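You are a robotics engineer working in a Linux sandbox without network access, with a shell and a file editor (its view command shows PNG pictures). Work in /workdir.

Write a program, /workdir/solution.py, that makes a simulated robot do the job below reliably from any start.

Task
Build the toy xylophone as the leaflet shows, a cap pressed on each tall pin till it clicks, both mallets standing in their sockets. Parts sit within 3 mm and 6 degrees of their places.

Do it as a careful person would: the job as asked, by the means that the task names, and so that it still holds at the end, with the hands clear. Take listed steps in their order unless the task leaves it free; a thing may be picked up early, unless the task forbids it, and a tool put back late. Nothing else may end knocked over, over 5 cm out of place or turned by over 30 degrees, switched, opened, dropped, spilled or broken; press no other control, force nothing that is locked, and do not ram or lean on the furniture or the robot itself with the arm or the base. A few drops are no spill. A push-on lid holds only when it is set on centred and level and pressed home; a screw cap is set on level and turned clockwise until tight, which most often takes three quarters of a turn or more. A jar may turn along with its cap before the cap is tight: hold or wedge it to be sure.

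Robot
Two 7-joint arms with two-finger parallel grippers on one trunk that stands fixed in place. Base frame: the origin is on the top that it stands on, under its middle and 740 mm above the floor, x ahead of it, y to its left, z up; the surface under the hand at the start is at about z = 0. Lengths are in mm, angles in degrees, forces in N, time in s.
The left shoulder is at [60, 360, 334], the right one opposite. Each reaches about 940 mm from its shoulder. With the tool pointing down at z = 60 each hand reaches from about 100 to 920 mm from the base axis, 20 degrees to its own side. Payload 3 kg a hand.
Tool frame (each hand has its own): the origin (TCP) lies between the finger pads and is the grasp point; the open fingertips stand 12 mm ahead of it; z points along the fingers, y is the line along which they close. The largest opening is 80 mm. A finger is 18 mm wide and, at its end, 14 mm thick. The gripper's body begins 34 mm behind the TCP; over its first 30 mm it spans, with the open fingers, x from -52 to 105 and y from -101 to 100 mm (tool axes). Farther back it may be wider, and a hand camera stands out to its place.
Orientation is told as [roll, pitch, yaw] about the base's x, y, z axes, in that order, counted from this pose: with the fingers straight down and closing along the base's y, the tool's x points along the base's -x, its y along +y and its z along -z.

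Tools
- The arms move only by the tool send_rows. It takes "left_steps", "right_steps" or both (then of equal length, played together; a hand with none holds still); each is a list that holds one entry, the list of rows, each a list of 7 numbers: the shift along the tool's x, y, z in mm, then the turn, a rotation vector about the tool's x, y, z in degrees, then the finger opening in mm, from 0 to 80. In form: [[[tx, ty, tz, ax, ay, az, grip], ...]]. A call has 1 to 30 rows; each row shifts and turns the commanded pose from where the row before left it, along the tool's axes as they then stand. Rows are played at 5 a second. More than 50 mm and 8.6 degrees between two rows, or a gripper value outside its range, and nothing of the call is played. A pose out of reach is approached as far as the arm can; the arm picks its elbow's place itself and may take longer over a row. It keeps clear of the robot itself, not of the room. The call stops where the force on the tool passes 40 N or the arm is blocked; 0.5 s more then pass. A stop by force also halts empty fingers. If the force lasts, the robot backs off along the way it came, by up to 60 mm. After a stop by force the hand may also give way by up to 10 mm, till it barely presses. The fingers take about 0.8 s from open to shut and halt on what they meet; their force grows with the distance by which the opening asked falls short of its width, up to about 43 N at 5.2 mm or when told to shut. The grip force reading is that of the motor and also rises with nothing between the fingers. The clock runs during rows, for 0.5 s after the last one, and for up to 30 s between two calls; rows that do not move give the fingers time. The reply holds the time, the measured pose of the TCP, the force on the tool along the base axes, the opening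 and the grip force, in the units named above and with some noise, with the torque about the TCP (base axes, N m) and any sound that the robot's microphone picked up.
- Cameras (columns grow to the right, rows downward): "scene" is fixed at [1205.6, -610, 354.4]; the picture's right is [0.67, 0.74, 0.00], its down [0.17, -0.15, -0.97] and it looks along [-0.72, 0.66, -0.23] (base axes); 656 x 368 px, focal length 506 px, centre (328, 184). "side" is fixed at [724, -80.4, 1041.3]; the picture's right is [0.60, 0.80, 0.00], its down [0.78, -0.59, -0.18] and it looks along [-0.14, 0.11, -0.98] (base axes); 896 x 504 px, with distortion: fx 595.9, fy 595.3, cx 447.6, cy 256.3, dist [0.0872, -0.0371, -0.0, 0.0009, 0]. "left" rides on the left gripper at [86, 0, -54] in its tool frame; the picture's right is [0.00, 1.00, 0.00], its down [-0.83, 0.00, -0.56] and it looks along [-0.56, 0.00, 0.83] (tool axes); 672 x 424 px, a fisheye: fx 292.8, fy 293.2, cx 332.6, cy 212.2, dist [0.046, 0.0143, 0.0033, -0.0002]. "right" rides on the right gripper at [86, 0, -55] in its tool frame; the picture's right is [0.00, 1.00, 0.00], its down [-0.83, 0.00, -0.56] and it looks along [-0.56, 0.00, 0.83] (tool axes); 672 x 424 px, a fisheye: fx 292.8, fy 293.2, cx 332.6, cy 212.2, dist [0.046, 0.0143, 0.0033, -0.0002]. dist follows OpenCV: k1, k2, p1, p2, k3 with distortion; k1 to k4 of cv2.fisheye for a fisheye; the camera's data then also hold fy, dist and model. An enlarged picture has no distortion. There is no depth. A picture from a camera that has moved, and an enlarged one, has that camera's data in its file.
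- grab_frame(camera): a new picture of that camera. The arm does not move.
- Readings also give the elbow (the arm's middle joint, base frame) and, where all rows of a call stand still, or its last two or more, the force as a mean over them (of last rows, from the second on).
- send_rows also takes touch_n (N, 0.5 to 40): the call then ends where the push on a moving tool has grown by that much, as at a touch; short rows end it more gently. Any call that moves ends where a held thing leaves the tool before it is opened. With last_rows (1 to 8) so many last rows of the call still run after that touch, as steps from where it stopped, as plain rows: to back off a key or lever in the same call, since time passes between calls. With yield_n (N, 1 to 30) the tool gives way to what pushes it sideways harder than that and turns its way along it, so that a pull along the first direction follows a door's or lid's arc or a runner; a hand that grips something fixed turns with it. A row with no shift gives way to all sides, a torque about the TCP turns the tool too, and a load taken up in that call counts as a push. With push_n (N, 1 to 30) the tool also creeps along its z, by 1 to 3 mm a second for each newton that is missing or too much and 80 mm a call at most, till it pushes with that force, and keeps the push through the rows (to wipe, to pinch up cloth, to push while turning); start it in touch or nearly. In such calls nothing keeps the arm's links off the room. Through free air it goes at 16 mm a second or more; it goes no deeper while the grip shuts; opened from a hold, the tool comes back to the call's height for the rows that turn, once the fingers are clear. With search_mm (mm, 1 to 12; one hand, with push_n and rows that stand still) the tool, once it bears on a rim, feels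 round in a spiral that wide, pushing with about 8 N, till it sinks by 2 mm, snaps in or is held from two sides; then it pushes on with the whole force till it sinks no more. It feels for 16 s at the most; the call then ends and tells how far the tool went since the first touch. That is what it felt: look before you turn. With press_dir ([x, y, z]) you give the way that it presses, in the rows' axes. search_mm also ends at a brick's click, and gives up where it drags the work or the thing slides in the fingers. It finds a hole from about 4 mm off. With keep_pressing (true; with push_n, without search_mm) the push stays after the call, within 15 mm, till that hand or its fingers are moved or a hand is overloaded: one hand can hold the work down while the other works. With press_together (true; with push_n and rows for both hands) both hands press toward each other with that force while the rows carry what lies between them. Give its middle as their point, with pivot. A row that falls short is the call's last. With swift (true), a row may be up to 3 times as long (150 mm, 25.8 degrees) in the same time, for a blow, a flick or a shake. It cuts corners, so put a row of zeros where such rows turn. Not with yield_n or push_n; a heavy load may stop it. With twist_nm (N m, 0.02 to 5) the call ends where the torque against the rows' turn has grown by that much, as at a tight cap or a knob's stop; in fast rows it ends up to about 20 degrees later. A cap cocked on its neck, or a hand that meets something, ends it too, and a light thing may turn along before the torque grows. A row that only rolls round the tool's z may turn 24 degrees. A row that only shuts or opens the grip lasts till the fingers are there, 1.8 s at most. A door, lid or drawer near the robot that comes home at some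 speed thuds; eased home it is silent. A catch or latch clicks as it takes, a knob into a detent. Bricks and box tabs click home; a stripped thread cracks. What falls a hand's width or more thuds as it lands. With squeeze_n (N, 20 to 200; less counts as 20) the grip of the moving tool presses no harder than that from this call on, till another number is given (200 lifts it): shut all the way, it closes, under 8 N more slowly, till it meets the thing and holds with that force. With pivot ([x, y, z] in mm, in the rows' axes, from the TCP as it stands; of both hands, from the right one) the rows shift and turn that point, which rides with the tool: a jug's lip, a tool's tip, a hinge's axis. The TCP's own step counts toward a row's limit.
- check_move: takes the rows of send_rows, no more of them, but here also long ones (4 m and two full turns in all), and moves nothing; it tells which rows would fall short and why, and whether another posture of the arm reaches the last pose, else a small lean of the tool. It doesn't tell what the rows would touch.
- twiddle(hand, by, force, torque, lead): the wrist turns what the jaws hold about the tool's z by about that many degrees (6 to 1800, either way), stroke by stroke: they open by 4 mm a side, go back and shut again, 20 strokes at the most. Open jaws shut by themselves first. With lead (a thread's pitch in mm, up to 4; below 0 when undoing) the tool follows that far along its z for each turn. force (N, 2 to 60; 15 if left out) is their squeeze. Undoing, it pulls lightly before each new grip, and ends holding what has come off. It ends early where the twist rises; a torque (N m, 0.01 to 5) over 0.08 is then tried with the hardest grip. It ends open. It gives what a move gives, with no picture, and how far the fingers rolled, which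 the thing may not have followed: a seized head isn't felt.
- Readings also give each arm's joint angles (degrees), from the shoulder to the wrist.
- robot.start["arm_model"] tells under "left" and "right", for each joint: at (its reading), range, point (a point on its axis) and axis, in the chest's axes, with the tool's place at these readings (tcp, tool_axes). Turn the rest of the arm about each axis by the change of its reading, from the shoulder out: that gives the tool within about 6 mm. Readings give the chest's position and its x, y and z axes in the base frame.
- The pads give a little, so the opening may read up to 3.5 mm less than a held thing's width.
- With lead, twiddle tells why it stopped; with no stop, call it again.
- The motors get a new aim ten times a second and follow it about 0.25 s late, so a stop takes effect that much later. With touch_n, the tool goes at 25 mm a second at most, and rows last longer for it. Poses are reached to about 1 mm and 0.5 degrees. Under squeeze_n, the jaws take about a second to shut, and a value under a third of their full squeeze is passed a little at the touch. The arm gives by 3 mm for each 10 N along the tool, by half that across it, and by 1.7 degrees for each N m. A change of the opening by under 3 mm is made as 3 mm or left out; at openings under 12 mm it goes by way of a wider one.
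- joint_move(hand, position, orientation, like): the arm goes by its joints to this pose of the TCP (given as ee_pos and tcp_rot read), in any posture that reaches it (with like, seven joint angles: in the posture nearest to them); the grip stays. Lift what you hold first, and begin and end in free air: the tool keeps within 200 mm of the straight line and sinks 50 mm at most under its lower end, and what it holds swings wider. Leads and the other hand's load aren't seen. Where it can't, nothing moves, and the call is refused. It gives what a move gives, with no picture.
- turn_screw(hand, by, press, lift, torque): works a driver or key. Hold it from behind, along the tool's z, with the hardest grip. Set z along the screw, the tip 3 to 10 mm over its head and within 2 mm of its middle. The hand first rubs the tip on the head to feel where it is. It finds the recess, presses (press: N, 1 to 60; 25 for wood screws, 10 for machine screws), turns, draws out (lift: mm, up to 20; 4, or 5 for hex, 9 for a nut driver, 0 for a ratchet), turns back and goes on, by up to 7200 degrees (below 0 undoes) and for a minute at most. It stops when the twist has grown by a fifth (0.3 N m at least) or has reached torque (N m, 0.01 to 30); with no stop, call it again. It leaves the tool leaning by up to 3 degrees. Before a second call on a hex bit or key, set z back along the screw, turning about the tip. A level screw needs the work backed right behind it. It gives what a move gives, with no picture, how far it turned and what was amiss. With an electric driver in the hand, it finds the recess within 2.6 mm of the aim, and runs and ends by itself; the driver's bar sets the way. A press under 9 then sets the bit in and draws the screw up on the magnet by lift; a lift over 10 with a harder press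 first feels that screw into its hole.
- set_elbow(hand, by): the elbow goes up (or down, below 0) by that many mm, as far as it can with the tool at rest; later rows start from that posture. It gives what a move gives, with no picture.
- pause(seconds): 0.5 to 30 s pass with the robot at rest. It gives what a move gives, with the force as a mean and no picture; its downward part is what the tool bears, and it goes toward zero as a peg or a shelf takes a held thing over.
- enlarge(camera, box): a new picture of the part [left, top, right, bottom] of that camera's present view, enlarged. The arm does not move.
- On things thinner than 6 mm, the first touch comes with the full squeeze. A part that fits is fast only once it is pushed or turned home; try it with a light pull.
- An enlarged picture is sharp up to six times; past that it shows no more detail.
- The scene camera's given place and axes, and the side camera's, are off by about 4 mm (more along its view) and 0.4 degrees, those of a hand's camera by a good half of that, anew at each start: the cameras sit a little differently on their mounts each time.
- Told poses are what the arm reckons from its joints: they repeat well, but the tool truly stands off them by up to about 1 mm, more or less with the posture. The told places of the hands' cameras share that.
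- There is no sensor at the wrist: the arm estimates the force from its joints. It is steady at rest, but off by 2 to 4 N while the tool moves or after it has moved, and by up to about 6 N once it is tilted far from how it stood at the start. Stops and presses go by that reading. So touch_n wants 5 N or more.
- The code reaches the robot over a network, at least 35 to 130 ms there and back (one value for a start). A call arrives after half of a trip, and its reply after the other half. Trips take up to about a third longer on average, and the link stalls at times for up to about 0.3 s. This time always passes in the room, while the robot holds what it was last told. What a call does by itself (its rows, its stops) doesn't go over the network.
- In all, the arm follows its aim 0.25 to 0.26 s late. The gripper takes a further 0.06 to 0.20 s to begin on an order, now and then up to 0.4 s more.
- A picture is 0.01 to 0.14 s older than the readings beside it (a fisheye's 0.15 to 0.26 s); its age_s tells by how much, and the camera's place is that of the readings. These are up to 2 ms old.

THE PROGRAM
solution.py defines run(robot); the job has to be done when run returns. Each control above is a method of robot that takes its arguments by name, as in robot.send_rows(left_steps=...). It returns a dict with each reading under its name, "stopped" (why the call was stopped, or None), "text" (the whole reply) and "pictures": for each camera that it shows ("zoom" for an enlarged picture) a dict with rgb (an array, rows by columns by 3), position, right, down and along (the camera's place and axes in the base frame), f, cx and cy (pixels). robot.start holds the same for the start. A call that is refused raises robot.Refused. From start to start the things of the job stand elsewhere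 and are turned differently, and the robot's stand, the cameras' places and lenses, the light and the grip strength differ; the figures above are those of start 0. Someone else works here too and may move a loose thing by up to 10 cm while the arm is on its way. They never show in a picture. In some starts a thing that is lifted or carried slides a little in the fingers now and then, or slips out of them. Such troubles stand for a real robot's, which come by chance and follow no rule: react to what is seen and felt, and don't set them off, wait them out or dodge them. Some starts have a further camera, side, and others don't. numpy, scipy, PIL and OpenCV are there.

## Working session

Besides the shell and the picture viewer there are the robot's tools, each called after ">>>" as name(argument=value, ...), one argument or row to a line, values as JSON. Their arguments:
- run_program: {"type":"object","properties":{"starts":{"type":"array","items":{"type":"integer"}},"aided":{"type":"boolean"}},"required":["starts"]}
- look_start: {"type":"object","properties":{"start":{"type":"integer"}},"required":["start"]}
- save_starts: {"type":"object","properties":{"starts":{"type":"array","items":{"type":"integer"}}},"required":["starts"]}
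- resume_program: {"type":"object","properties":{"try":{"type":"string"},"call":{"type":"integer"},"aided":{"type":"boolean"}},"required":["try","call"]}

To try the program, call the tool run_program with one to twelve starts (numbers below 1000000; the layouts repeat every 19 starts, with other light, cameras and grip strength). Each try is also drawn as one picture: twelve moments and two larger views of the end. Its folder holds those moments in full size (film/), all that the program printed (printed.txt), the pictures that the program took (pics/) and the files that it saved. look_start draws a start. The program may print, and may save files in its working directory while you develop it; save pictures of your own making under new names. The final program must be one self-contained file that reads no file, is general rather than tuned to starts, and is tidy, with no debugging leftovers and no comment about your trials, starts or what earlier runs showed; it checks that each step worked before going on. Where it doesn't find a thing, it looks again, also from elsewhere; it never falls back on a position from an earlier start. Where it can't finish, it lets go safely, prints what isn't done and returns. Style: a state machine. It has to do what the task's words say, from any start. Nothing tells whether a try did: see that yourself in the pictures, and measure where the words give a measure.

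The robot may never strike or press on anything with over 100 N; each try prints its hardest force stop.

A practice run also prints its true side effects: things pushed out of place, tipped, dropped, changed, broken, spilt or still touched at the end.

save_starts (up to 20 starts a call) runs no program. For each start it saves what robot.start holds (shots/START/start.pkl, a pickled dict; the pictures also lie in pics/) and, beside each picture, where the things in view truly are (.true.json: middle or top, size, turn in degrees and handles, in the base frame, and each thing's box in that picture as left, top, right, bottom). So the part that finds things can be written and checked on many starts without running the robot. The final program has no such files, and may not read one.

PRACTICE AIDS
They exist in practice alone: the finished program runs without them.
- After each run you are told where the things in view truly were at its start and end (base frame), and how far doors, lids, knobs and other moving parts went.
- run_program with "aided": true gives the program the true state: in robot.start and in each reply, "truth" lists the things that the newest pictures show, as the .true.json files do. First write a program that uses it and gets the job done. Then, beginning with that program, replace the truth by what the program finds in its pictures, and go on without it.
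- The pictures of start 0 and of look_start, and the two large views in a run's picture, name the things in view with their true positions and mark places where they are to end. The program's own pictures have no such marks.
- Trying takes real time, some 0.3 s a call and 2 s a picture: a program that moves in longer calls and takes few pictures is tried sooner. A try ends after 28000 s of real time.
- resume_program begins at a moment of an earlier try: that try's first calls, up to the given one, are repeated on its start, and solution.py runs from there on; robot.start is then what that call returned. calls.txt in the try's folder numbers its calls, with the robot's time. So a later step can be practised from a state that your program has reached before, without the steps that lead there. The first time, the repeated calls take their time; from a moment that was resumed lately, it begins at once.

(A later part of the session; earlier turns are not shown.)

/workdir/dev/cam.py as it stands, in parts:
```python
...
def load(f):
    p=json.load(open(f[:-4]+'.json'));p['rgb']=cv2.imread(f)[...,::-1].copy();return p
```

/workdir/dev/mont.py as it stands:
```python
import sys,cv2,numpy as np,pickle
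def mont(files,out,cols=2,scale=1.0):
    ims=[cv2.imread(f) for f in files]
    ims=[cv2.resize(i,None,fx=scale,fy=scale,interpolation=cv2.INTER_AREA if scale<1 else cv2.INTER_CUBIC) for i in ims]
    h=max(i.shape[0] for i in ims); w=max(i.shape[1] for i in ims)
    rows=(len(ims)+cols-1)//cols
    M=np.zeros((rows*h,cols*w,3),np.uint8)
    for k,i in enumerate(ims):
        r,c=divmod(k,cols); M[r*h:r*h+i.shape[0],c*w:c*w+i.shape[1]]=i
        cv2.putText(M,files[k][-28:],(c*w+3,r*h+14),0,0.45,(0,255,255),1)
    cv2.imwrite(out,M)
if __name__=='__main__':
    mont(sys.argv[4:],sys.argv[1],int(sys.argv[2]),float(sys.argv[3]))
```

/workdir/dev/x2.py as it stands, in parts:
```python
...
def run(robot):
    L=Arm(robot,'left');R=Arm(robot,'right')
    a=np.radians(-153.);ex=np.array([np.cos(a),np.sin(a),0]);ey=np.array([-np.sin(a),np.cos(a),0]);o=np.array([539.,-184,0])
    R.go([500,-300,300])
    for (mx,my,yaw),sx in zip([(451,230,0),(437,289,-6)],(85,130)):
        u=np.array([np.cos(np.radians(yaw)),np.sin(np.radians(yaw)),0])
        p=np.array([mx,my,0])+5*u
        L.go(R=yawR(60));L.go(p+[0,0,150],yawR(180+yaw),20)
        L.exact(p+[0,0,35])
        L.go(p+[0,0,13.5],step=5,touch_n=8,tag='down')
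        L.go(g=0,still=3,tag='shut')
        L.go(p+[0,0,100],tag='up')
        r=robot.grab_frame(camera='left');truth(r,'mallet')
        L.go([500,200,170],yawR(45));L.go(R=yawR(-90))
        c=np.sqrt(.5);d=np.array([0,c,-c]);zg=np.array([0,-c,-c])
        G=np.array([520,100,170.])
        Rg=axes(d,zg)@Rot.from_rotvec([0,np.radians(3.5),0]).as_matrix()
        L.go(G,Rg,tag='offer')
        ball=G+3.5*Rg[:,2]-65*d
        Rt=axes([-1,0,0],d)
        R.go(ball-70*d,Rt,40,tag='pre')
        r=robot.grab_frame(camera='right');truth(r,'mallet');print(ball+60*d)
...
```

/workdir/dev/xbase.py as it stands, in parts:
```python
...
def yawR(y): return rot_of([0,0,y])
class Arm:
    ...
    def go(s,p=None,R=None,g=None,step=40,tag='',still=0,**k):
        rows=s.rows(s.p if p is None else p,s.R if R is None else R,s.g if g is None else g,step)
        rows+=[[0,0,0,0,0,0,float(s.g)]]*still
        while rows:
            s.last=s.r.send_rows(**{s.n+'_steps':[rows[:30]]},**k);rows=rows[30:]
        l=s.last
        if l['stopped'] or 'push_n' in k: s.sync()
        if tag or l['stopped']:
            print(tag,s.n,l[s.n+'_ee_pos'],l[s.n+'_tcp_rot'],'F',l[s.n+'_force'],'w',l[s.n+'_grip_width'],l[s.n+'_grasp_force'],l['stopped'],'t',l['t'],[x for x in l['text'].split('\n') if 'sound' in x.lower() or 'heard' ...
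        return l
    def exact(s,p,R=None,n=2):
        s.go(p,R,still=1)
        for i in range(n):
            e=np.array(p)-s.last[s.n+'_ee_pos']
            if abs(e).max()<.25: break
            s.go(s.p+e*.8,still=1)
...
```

View /workdir/runs/011_start0/film.png

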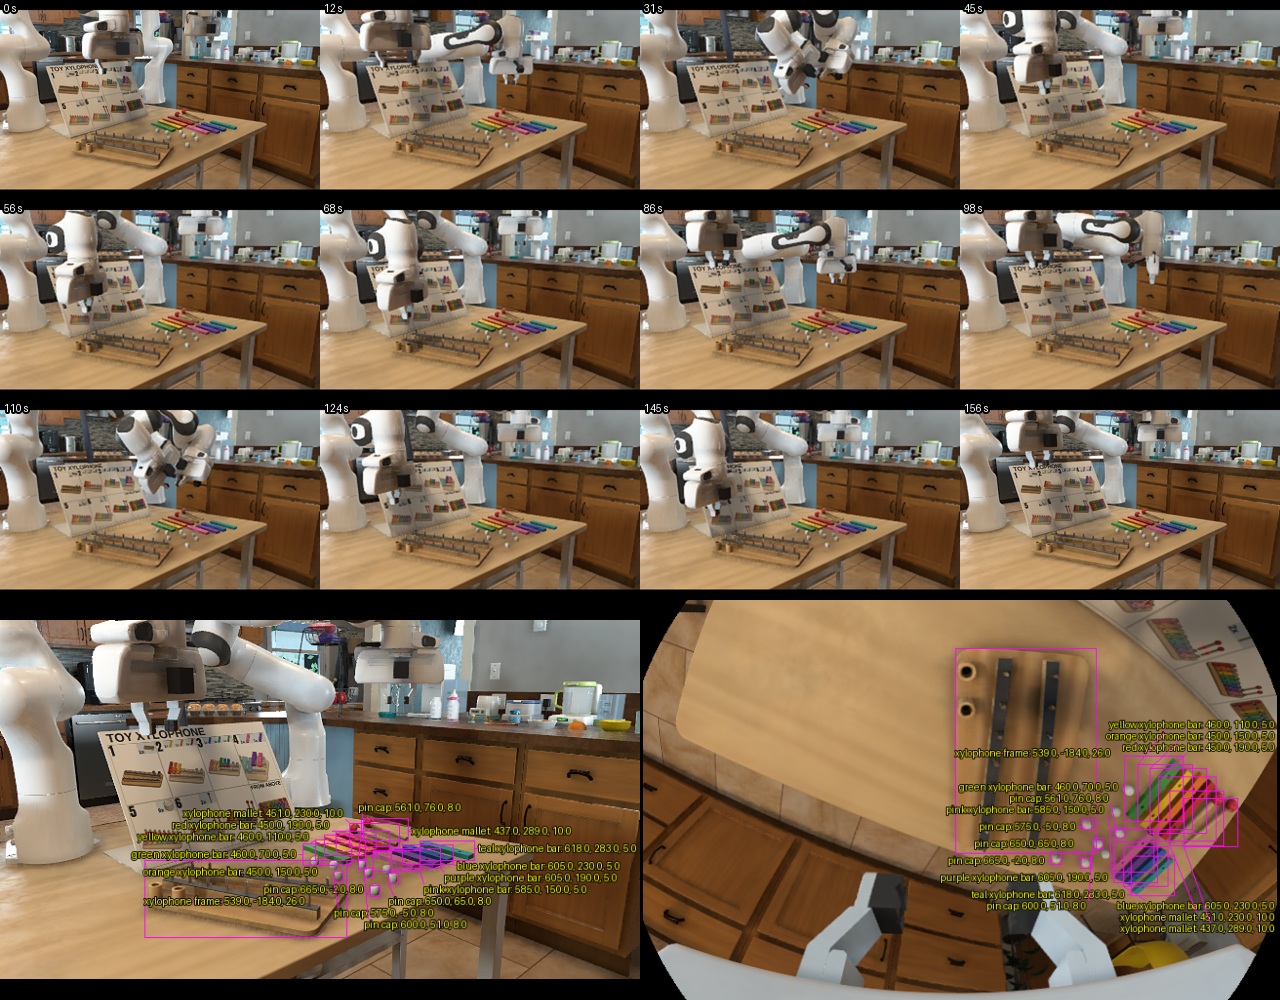

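```bash
cd /workdir; head -14 runs/011_start0/calls.txt | cut -c1-300; ls runs/011_start0 runs/011_start0/film; python3 -c "
import pickle
d=pickle.load(open('shots/0/start.pkl','rb'))
import pprint;pprint.pprint(d['arm_model']['left'],width=200)
print(d['text'][:1500])"
```

```text
1 1.3 s send_rows
2 3.5 s send_rows
3 7.1 s send_rows
4 8.8 s send_rows
5 10.5 s send_rows
6 12.3 s send_rows
7 14.6 s send_rows
8 15.9 s send_rows
9 17.5 s send_rows
10 18.2 s send_rows
11 18.3 s grab_frame
12 21.7 s send_rows
13 25.6 s send_rows
14 27.4 s send_rows
runs/011_start0:
calls.txt
film
film.png
pics
printed.txt
solution.py

runs/011_start0/film:
00_0s.png
01_12s.png
02_31s.png
03_45s.png
04_56s.png
05_68s.png
06_86s.png
07_98s.png
08_110s.png
09_124s.png
10_145s.png
11_156s.png
{'at': [7.7, -12.52, 6.77, 129.83, 1.66, 62.59, 13.54],
 'axis': [[0.0, 0.0, -1.0], [0.1339, 0.991, 0.0], [0.2149, -0.029, -0.9762], [0.2471, 0.9687, 0.0256], [-0.8632, 0.208, 0.4599], [0.2342, 0.9722, -0.0002], [-0.0004, 0.0002, 1.0]],
 'point': [[60.0, 360.0, 0.0], [60.0, 360.0, 0.0], [-7.9, 369.2, 308.5], [70.1, 348.8, 326.3], [437.9, 257.7, 222.9], [437.9, 257.7, 222.9], [523.5, 237.1, 115.9]],
 'range': [[-164.0, 164.0], [-99.0, 99.0], [-164.0, 164.0], [6.0, 174.0], [-164.0, 164.0], [-33.0, 179.0], [-209.0, 119.0]],
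 'slides': [False, False, False, False, False, False, False],
 'tcp': [523.5, 237.1, 15.9],
 'tool_axes': [[-1.0, 0.0001, -0.0004], [0.0001, 1.0, -0.0002], [0.0004, -0.0002, -1.0]]}
t: 0.0
left_ee_pos: [523.6, 237.1, 349.9]
left_tcp_rot: [0.0, 0.0, 0.0]
left_force: [0.0, 0.0, 0.0]
left_ft_torque: [0.0, 0.01, -0.01]
left_grip_width: 79.9
left_grasp_force: 0.0
left_joint angles: [7.7, -12.5, 6.8, 129.8, 1.7, 62.6, 13.5]
left_elbow: [70.0, 349.1, 660.1]
right_ee_pos: [536.7, -200.5, 276.7]
right_tcp_rot: [0.0, 0.0, 0.0]
right_force: [0.2, 0.3, -0.1]
right_ft_torque: [-0.05, 0.04, 0.01]
right_grip_width: 79.9
right_grasp_force: 0.1
right_joint angles: [12.9, -3.8, 5.5, 131.8, 0.5, 52.1, 18.2]
right_elbow: [117.0, -339.1, 655.1]
chest position: [-0.0, -0.1, 334.0]
chest axes: [[1.0, 0.0, 0.0], [0.0, 1.0, 0.0], [0.0, 0.0, 1.0]]
```

```bash
cd /workdir; python3 - <<'E'
import pickle
for h,r,p in pickle.load(open('runs/009_start0/log.pkl','rb')):
    print(h,r[h+'_ee_pos'],r[h+'_tcp_rot'],r[h+'_joint angles'],r[h+'_elbow'])
E
sed -i "s/L.go(R=yawR(60));L.go(p+\[0,0,150\],yawR(180+yaw),20)/L.go(R=yawR(-60));L.go(p+[0,0,150],yawR(180+yaw),20)/; s/L.go(\[500,200,170\],yawR(45));L.go(R=yawR(-90))/L.go([500,200,170],yawR(-90))/" dev/x2.py
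sed -i "s/'t',l\['t'\],/'t',l['t'],l[s.n+'_joint angles'],l[s.n+'_elbow'],/" dev/xbase.py
cat dev/xbase.py dev/x2.py > solution.py
```

```text
left [429.8, 270.6, 400.0] [0.3, 0.0, -89.8] [22.3, -32.6, -7.3, 140.1, -4.2, 72.1, -72.3] [-29.9, 407.9, 643.8]
right [449.7, -289.6, 400.0] [-0.1, -0.2, 89.9] [24.2, -30.0, -11.9, 137.7, -6.1, 71.8, -74.1] [-13.1, -412.0, 648.0]
right [560.0, -60.2, 379.0] [0.0, -0.4, 179.9] [40.9, 4.7, -10.4, 105.6, 1.1, 70.1, -149.7] [150.0, -301.0, 642.0]
```

>>> run_program(
  starts=[0],
  aided=true,
)

```text
start 0: the program ran to its end; ended at 130 s after 106 calls; force stops 0; side effects: none; picture: runs/012_start0/film.png
truly, at the start (base frame, mm): xylophone frame middle [539.0, -184.0, 26.0], turned -153.0 degrees; red xylophone bar middle [450.0, 190.0, 5.0], turned -90.0 degrees; orange xylophone bar middle [450.0, 150.0, 5.0], turned -90.0 degrees; yellow xylophone bar middle [460.0, 110.0, 5.0], turned -90.0 degrees; green xylophone bar middle [460.0, 70.0, 5.0], turned -90.0 degrees; teal xylophone bar middle [618.0, 283.0, 5.0], turned -88.0 degrees; blue xylophone bar middle [605.0, 230.0, 5.0], turned -90.0 degrees; purple xylophone bar middle [605.0, 190.0, 5.0], turned -90.0 degrees; pink xylophone bar middle [585.0, 150.0, 5.0], turned -90.0 degrees; xylophone mallet middle [451.0, 230.0, 10.0], turned -90.0 degrees; xylophone mallet middle [437.0, 289.0, 10.0], turned -96.0 degrees; pin cap middle [650.0, 65.0, 8.0], turned -160.0 degrees; pin cap middle [665.0, -2.0, 8.0], turned -17.0 degrees; pin cap middle [575.0, -5.0, 8.0], turned -44.0 degrees; pin cap middle [561.0, 76.0, 8.0], turned -152.0 degrees; pin cap middle [600.0, 51.0, 8.0], turned 104.0 degrees
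truly, at the end (base frame, mm): xylophone frame middle [539.0, -184.0, 26.0], turned -153.0 degrees; red xylophone bar middle [450.0, 190.0, 5.0], turned -90.0 degrees; orange xylophone bar middle [450.0, 150.0, 5.0], turned -90.0 degrees; yellow xylophone bar middle [460.0, 110.0, 5.0], turned -90.0 degrees; green xylophone bar middle [460.0, 70.0, 5.0], turned -90.0 degrees; teal xylophone bar middle [618.0, 283.0, 5.0], turned -88.0 degrees; blue xylophone bar middle [605.0, 230.0, 5.0], turned -90.0 degrees; purple xylophone bar middle [605.0, 190.0, 5.0], turned -90.0 degrees; pink xylophone bar middle [585.0, 150.0, 5.0], turned -90.0 degrees; xylophone mallet middle [497.0, -287.0, 86.0], turned 27.0 degrees; xylophone mallet middle [457.0, -307.0, 86.0], turned 27.0 degrees; pin cap middle [650.0, 65.0, 8.0], turned -160.0 degrees; pin cap middle [665.0, -2.0, 8.0], turned -17.0 degrees; pin cap middle [575.0, -5.0, 8.0], turned -44.0 degrees; pin cap middle [561.0, 76.0, 8.0], turned -152.0 degrees; pin cap middle [600.0, 51.0, 8.0], turned 104.0 degrees
.6, 155.8, -11.6, 32.7, -11.0] [100.9, -391.1, 657.0] []
z168 right [455.4, -306.6, 168.6] [-0.1, 0.0, 27.1] F [-0.6, 0.8, 2.2] w 25.0 42.9 None t 110.1 [43.5, -9.7, -37.7, 155.9, -11.2, 32.4, -11.3] [103.1, -388.9, 657.0] []
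z166 right [455.5, -306.8, 166.4] [0.0, 0.0, 27.1] F [0.3, 0.8, 2.6] w 25.0 42.4 None t 111.2 [43.7, -9.3, -37.8, 155.9, -10.9, 31.9, -11.6] [103.9, -387.0, 656.0] []
z164 right [455.5, -306.7, 164.6] [0.0, 0.0, 27.1] F [-0.1, 1.0, 2.7] w 25.0 43.0 None t 112.4 [43.8, -9.0, -37.9, 155.9, -10.5, 31.6, -11.8] [106.0, -386.0, 655.9] []
z162 right [455.4, -306.4, 162.4] [0.0, 0.0, 27.1] F [0.2, 0.5, 2.0] w 25.0 42.9 None t 113.5 [43.9, -8.5, -38.0, 156.0, -10.2, 31.2, -12.1] [108.1, -384.0, 656.0] []
z160 right [455.5, -306.7, 160.4] [0.0, 0.0, 27.1] F [0.0, 0.0, 2.5] w 25.0 43.1 None t 114.7 [44.1, -8.1, -38.1, 156.0, -9.8, 30.7, -12.4] [110.1, -383.0, 656.0] []
z158 right [455.6, -306.6, 158.2] [0.0, 0.0, 27.1] F [0.6, -0.4, 2.2] w 25.0 42.9 None t 115.8 [44.2, -7.7, -38.1, 156.1, -9.4, 30.3, -12.7] [110.9, -381.0, 656.1] []
z156 right [455.6, -306.8, 156.3] [0.0, 0.0, 27.1] F [0.9, -0.6, 1.3] w 25.0 42.8 None t 117.0 [44.3, -7.2, -38.2, 156.1, -9.0, 29.9, -13.0] [112.9, -379.1, 656.0] []
z154 right [455.5, -306.6, 154.4] [0.0, 0.0, 27.1] F [1.0, -0.2, 2.4] w 25.0 42.4 None t 118.2 [44.4, -6.9, -38.3, 156.2, -8.6, 29.6, -13.2] [115.0, -377.9, 655.8] []
z152 right [455.7, -306.4, 152.3] [0.0, 0.0, 27.1] F [1.3, 0.7, 2.5] w 25.0 43.2 None t 119.3 [44.5, -6.4, -38.4, 156.2, -8.2, 29.1, -13.5] [115.9, -375.9, 655.0] []
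z150 right [455.5, -306.8, 150.8] [0.0, 0.0, 27.1] F [1.5, 0.1, 3.5] w 25.0 42.9 None t 120.5 [44.6, -6.1, -38.4, 156.2, -7.8, 28.8, -13.8] [118.1, -374.8, 655.0] []
z148 right [455.6, -306.7, 148.8] [0.0, 0.1, 27.1] F [1.3, -1.3, 4.2] w 25.0 43.0 None t 121.6 [44.8, -5.7, -38.5, 156.2, -7.4, 28.4, -14.1] [120.2, -373.0, 655.0] []
z146 right [456.0, -306.6, 148.8] [0.0, 0.1, 27.1] F [0.7, -1.5, 9.4] w 25.0 42.9 None t 122.8 [44.8, -5.5, -38.5, 156.1, -7.2, 28.6, -14.3] [120.2, -373.0, 655.0] []
z144 right [456.4, -306.2, 148.8] [0.0, 0.0, 27.1] F [0.6, -1.8, 14.0] w 25.0 43.0 None t 123.9 [44.8, -5.5, -38.4, 156.1, -7.2, 28.4, -14.3] [120.1, -371.8, 655.1] []
z142 right [456.9, -305.9, 148.8] [0.0, -0.1, 27.1] F [0.5, -1.8, 19.1] w 25.0 42.9 None t 125.1 [44.8, -5.4, -38.4, 156.1, -7.0, 28.2, -14.3] [121.1, -372.0, 655.1] []
   T xylophone mallet [497.0, -287.0, 86.0] 27.0 0
   T xylophone mallet [457.0, -307.0, 86.0] 27.0 0
```

```bash
cd /workdir; grep -v '^z1' runs/012_start0/printed.txt | head -40 | cut -c1-320; grep '^z1' runs/012_start0/printed.txt | head -18 | cut -c1-110; P=runs/012_start0/pics; ls $P/*.png | sed -n '5,12p'; python3 dev/mont.py v/a.png 4 0.66 $(ls $P/*.png | sed -n '5,12p')
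```

```text
down left [456.5, 229.9, 13.4] [-0.1, -0.1, -179.9] F [0.0, -0.3, 0.6] w 19.7 0.0 None t 10.2 [20.8, 23.3, -1.6, 149.7, 4.6, 7.1, -165.2] [249.1, 291.1, 591.9] []
shut left [456.4, 229.9, 13.3] [-0.1, -0.1, -179.9] F [-0.3, -0.1, 0.5] w 10.3 42.8 None t 11.8 [20.8, 23.3, -1.6, 149.6, 4.6, 7.2, -165.2] [249.0, 291.0, 591.1] []
up left [455.4, 230.6, 100.2] [-0.1, -0.1, -179.9] F [-0.8, -0.2, 0.1] w 10.3 42.7 None t 12.9 [24.8, 6.5, -6.3, 153.2, 1.8, 20.5, -163.1] [170.0, 319.0, 639.2] []
   T xylophone mallet [450.0, 231.0, 97.0] -90.0 87
   T xylophone mallet [437.0, 289.0, 10.0] -96.0 87
offer left [520.0, 99.0, 169.3] [0.4, -41.5, -90.3] F [-2.1, -1.4, 1.0] w 10.3 43.3 None t 17.7 [23.1, 10.3, -0.3, 135.5, 71.4, 40.2, -127.0] [186.9, 306.1, 630.1] []
pre right [520.1, 2.2, 262.7] [45.1, 0.1, 0.1] F [2.0, 0.5, 0.6] w 40.1 0.0 None t 20.6 [25.6, 5.8, 6.7, 128.6, 67.4, 39.9, -20.2] [158.0, -302.0, 640.0] []
   T xylophone mallet [520.0, 94.0, 170.0] 0.0 46
   T xylophone mallet [437.0, 289.0, 10.0] -96.0 87
[520.          94.14529593 170.91418888]
at right [519.6, 51.1, 214.6] [45.1, 0.1, 0.1] F [1.1, 1.4, 0.9] w 40.1 0.0 None t 25.5 [28.2, 15.0, 9.7, 123.5, 72.9, 33.7, -23.8] [195.0, -272.1, 618.0] []
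take right [519.9, 50.7, 214.6] [45.1, 0.1, 0.0] F [1.2, 1.5, 1.7] w 25.2 43.1 None t 27.2 [28.2, 15.0, 9.7, 123.6, 73.0, 33.8, -23.9] [195.0, -272.1, 618.0] []
let left [520.0, 100.1, 169.5] [0.3, -41.5, -90.3] F [0.1, -1.7, 1.1] w 30.5 0.0 None t 28.9 [23.0, 10.2, -0.4, 135.6, 71.2, 40.2, -127.0] [187.1, 307.1, 629.9] []
   T xylophone mallet [498.0, -287.0, 119.0] 27.0 1
   T xylophone mallet [437.0, 289.0, 10.0] -96.0 87
[ 495.95176143 -286.74166222    0.        ]
   T xylophone mallet [496.0, -287.0, 86.0] 27.0 0
   T xylophone mallet [437.0, 289.0, 10.0] -96.0 87
down left [441.4, 288.4, 13.1] [0.0, 0.0, 173.9] F [-1.1, 0.3, 1.0] w 20.4 0.0 None t 76.7 [17.8, 21.7, -3.2, 154.3, 17.1, 4.2, -188.3] [246.1, 305.0, 597.1] []
shut left [441.4, 288.4, 13.1] [0.1, 0.0, 173.9] F [-1.1, 0.3, 1.0] w 10.3 42.8 None t 78.2 [17.8, 21.7, -3.2, 154.3, 17.1, 4.3, -188.3] [246.1, 305.0, 597.1] []
up left [441.2, 288.8, 99.5] [0.1, 0.0, 174.0] F [-1.3, 1.2, -1.4] w 10.3 42.5 None t 79.4 [26.2, 3.4, -15.0, 158.3, 2.9, 18.4, -177.6] [157.0, 336.0, 644.9] []
   T xylophone mallet [496.0, -287.0, 86.0] 27.0 0
   T xylophone mallet [437.0, 289.0, 96.0] -96.0 87
offer left [519.1, 99.7, 169.9] [0.0, -41.8, -89.9] F [-1.2, -1.5, -1.3] w 10.3 43.0 None t 84.3 [30.9, 10.2, -8.4, 135.5, 72.5, 41.6, -127.3] [183.0, 300.1, 630.1] []
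pre right [520.0, 2.2, 262.6] [44.8, 0.2, -0.3] F [1.4, 0.2, 0.1] w 40.1 0.1 None t 86.5 [38.7, 5.8, -6.6, 128.6, 68.3, 40.6, -20.1] [154.1, -296.8, 640.0] []
   T xylophone mallet [496.0, -287.0, 86.0] 27.0 0
   T xylophone mallet [519.0, 95.0, 170.0] 0.0 45
[520.          94.14529593 170.91418888]
at right [520.0, 50.1, 214.7] [44.8, 0.0, -0.3] F [1.8, 1.1, 0.1] w 40.1 0.1 None t 90.6 [40.5, 14.8, -3.3, 123.4, 75.6, 36.0, -24.5] [185.0, -260.0, 618.9] []
take right [520.1, 49.9, 214.6] [44.8, 0.0, -0.3] F [1.9, 0.6, 0.0] w 25.0 43.0 None t 92.5 [40.5, 14.8, -3.3, 123.5, 75.5, 36.0, -24.4] [185.0, -260.0, 618.9] []
let left [519.5, 99.8, 169.7] [0.1, -41.6, -90.2] F [-2.0, -1.8, -0.8] w 30.5 0.2 None t 94.2 [30.8, 10.3, -8.4, 135.5, 72.3, 41.5, -127.3] [184.2, 300.0, 630.0] []
   T xylophone mallet [496.0, -287.0, 86.0] 27.0 0
   T xylophone mallet [455.0, -307.0, 117.0] 27.0 0
[ 455.85646784 -307.17123471    0.        ]
   T xylophone mallet [497.0, -287.0, 86.0] 27.0 0
   T xylophone mallet [457.0, -307.0, 86.0] 27.0 0
z174 right [495.7, -286.6, 174.0] [0.0, 0.0, 27.0] F [2.3, 3.1, 2.7] w 25.2 42.8 None t 41.5 [26.3, -2.3, -16.
z172 right [495.4, -286.6, 172.0] [0.1, 0.0, 27.0] F [1.1, 2.9, 3.1] w 25.2 42.8 None t 42.6 [26.3, -2.0, -16.
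z170 right [495.4, -286.5, 171.0] [0.3, 0.0, 27.0] F [1.3, 3.3, 5.2] w 25.2 43.2 None t 43.8 [26.4, -1.8, -16.
z168 right [494.8, -286.6, 167.9] [0.1, 0.0, 27.0] F [1.9, 2.2, 1.8] w 25.2 43.0 None t 44.9 [26.4, -1.4, -16.
z166 right [495.4, -286.2, 166.3] [0.1, 0.0, 27.0] F [1.5, 2.1, 3.1] w 25.2 43.3 None t 46.1 [26.4, -1.2, -16.
z164 right [494.9, -286.1, 164.1] [0.0, 0.0, 27.0] F [1.3, 1.1, 3.6] w 25.2 42.9 None t 47.2 [26.4, -0.9, -16.
z162 right [495.8, -286.5, 162.0] [0.1, 0.0, 27.0] F [0.3, 0.5, 2.4] w 25.2 42.5 None t 48.4 [26.3, -0.4, -16.
z160 right [495.7, -286.4, 160.2] [0.1, 0.0, 27.0] F [0.7, 0.3, 2.6] w 25.2 43.3 None t 49.5 [26.4, -0.2, -16.
z158 right [495.6, -286.4, 158.2] [0.0, 0.0, 27.0] F [0.6, 0.6, 2.7] w 25.2 42.7 None t 50.7 [26.4, 0.1, -16.8
z156 right [495.5, -286.5, 156.2] [0.0, 0.0, 27.0] F [0.8, 0.7, 2.4] w 25.2 43.1 None t 52.0 [26.4, 0.4, -16.7
z154 right [495.4, -286.4, 154.0] [0.0, 0.0, 27.0] F [0.6, 0.3, 1.6] w 25.2 42.6 None t 53.2 [26.4, 0.8, -16.7
z152 right [495.4, -286.6, 152.1] [0.0, 0.0, 27.0] F [0.7, 0.1, 1.6] w 25.2 43.0 None t 54.3 [26.3, 1.1, -16.7
z150 right [495.3, -286.6, 150.4] [0.0, 0.0, 27.0] F [0.7, 0.0, 1.5] w 25.2 43.1 None t 55.5 [26.3, 1.4, -16.7
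z148 right [495.3, -286.5, 148.1] [0.0, 0.0, 27.0] F [0.5, 0.5, 1.7] w 25.2 42.5 None t 56.6 [26.3, 1.7, -16.6
z146 right [495.9, -286.3, 147.8] [0.0, 0.0, 27.0] F [0.2, 0.3, 5.1] w 25.2 42.9 None t 57.8 [26.3, 1.8, -16.6
z144 right [496.8, -286.5, 147.5] [0.0, 0.0, 27.0] F [-0.4, 0.4, 8.6] w 25.2 43.5 None t 58.9 [26.3, 2.0, -16.
z142 right [496.7, -286.4, 147.5] [0.0, -0.1, 27.0] F [-0.2, 0.1, 13.2] w 25.2 43.0 None t 60.1 [26.3, 1.9, -1
z140 right [497.7, -286.3, 147.6] [0.1, -0.2, 27.0] F [-1.5, 1.1, 17.6] w 25.2 42.4 None t 61.2 [26.2, 2.1, -1
runs/012_start0/pics/010_left.png
runs/012_start0/pics/015_right.png
runs/012_start0/pics/020_zoom.png
runs/012_start0/pics/021_zoom.png
runs/012_start0/pics/028_zoom.png
runs/012_start0/pics/035_zoom.png
runs/012_start0/pics/036_zoom.png
runs/012_start0/pics/062_zoom.png
```

View /workdir/v/a.png

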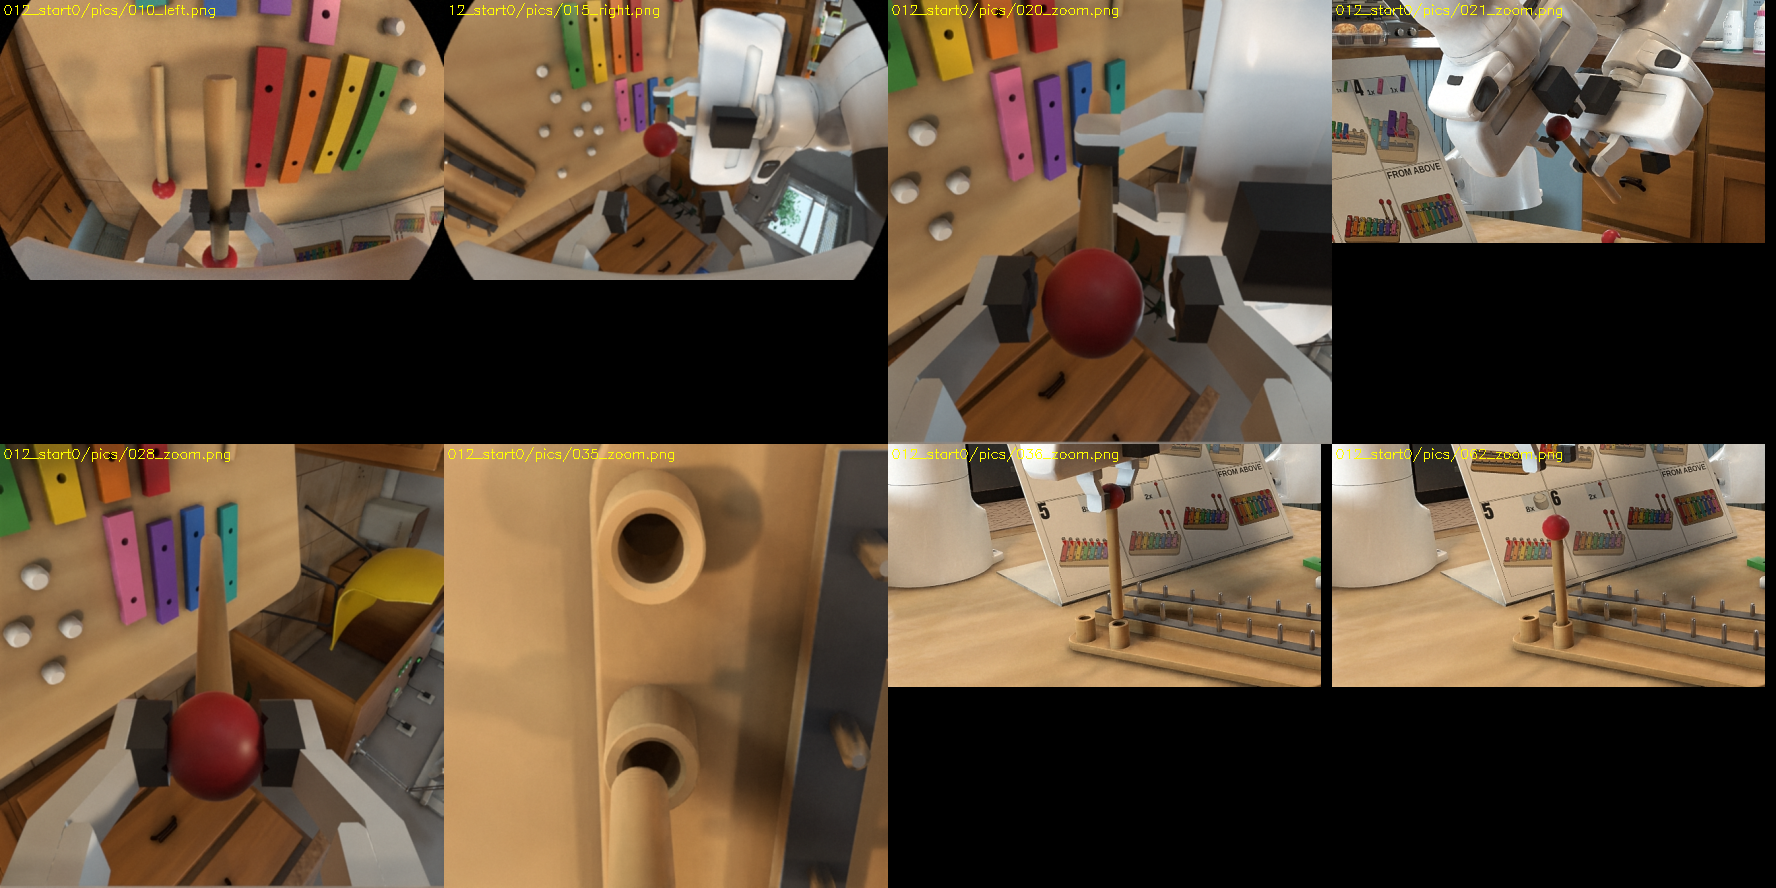

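```bash
cd /workdir; cat > dev/x3.py <<'E'
def run(robot):
    L=Arm(robot,'left');R=Arm(robot,'right')
    R.go([450,-500,400])
    known={}
    def see(tag,held=None):
        r=robot.grab_frame(camera='left');out={}
        for t in r['truth']:
            n=t['name']
            if 'cap' in n or 'mallet' in n: n=n+str(t.get('id',''))
            out.setdefault(n,[]).append(t)
        for n,ts in out.items():
            if len(ts)==1 and 'cap' not in n and 'mallet' not in n:
                c=np.array(ts[0]['centre'])
                if n in known and n!=held and np.linalg.norm(c-known[n])>3.5: print('MOVED',tag,n,known[n],c,ts[0]['yaw'],ts[0]['tilt'],'hand',L.p,'t',L.last['t'])
                known[n]=c
        return out
    L.go([480,250,380],yawR(-90));o=see('survey')
    jobs=[(c+' xylophone bar',0) for c in 'red orange yellow green teal blue purple pink'.split()]+[('pin cap',i) for i in range(4)]+[('xylophone mallet',i) for i in range(2)]
    for n,i in jobs:
        if n not in o or i>=len(o[n]): continue
        t=o[n][i];c=np.array(t['centre']);kind=n.split()[-1]
        yaw=(t['yaw']+90+90)%180-90 if kind!='cap' else 0
        op=dict(bar=26,cap=19,mallet=20)[kind];z=dict(bar=14,cap=16,mallet=13.5)[kind]
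        L.go([c[0],c[1],110],yawR(yaw),op);o2=see('hover '+n)
        def near(o2,c):
            return min(o2.get(n,[]),key=lambda t:np.linalg.norm(np.array(t['centre'])-c),default=None)
        t=near(o2,c)
        if t is None: print('UNSEEN',n);continue
        if np.linalg.norm(np.array(t['centre'])-c)>3.5: print('TARGET MOVED',n,c,t['centre'],t['yaw'])
        c=np.array(t['centre']);yaw=(t['yaw']+90+90)%180-90 if kind!='cap' else 0
        L.exact([c[0],c[1],35],yawR(yaw),1);l=L.go([c[0],c[1],z],step=5,touch_n=8)
        if l['stopped']: L.go([c[0],c[1],110]);see('blocked');continue
        l=L.go(g=0,still=3);w=l['left_grip_width'];lost=False
        for j,p in enumerate([[c[0],c[1],90],[c[0]-30,c[1]-150,90],[c[0],c[1]-50,110],[c[0],c[1],60]]):
            l=L.go(p);t=near(see('carry',n),np.array(p))
            off=None if t is None else np.round(np.array(t['centre'])-l['left_ee_pos']-[0,0,c[2]-z])
            snd=[x for x in l['text'].split('\n') if 'heard' in x]
            if l['stopped'] or snd or abs(l['left_grip_width']-w)>.5 or off is None or abs(off).max()>2: print('EVENT',n,j,'t',l['t'],'w',w,l['left_grip_width'],l['left_grasp_force'],'off',off,t and (t['centre'],t['yaw'],t['tilt']),snd,l['stopped'])
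            if l['left_grip_width']<3: lost=True;break
        if not lost:
            L.go([c[0],c[1],z+.5],step=5,touch_n=8);L.go(g=op,still=2)
        L.go([L.p[0],L.p[1],110]);see('after',n)
    print('end')
E
sed -i "s/if tag or l\['stopped'\]:/if tag or (l['stopped'] and 'touch_n' not in k):/" dev/xbase.py
cat dev/xbase.py dev/x3.py > solution.py
```

```text
(no output)
```

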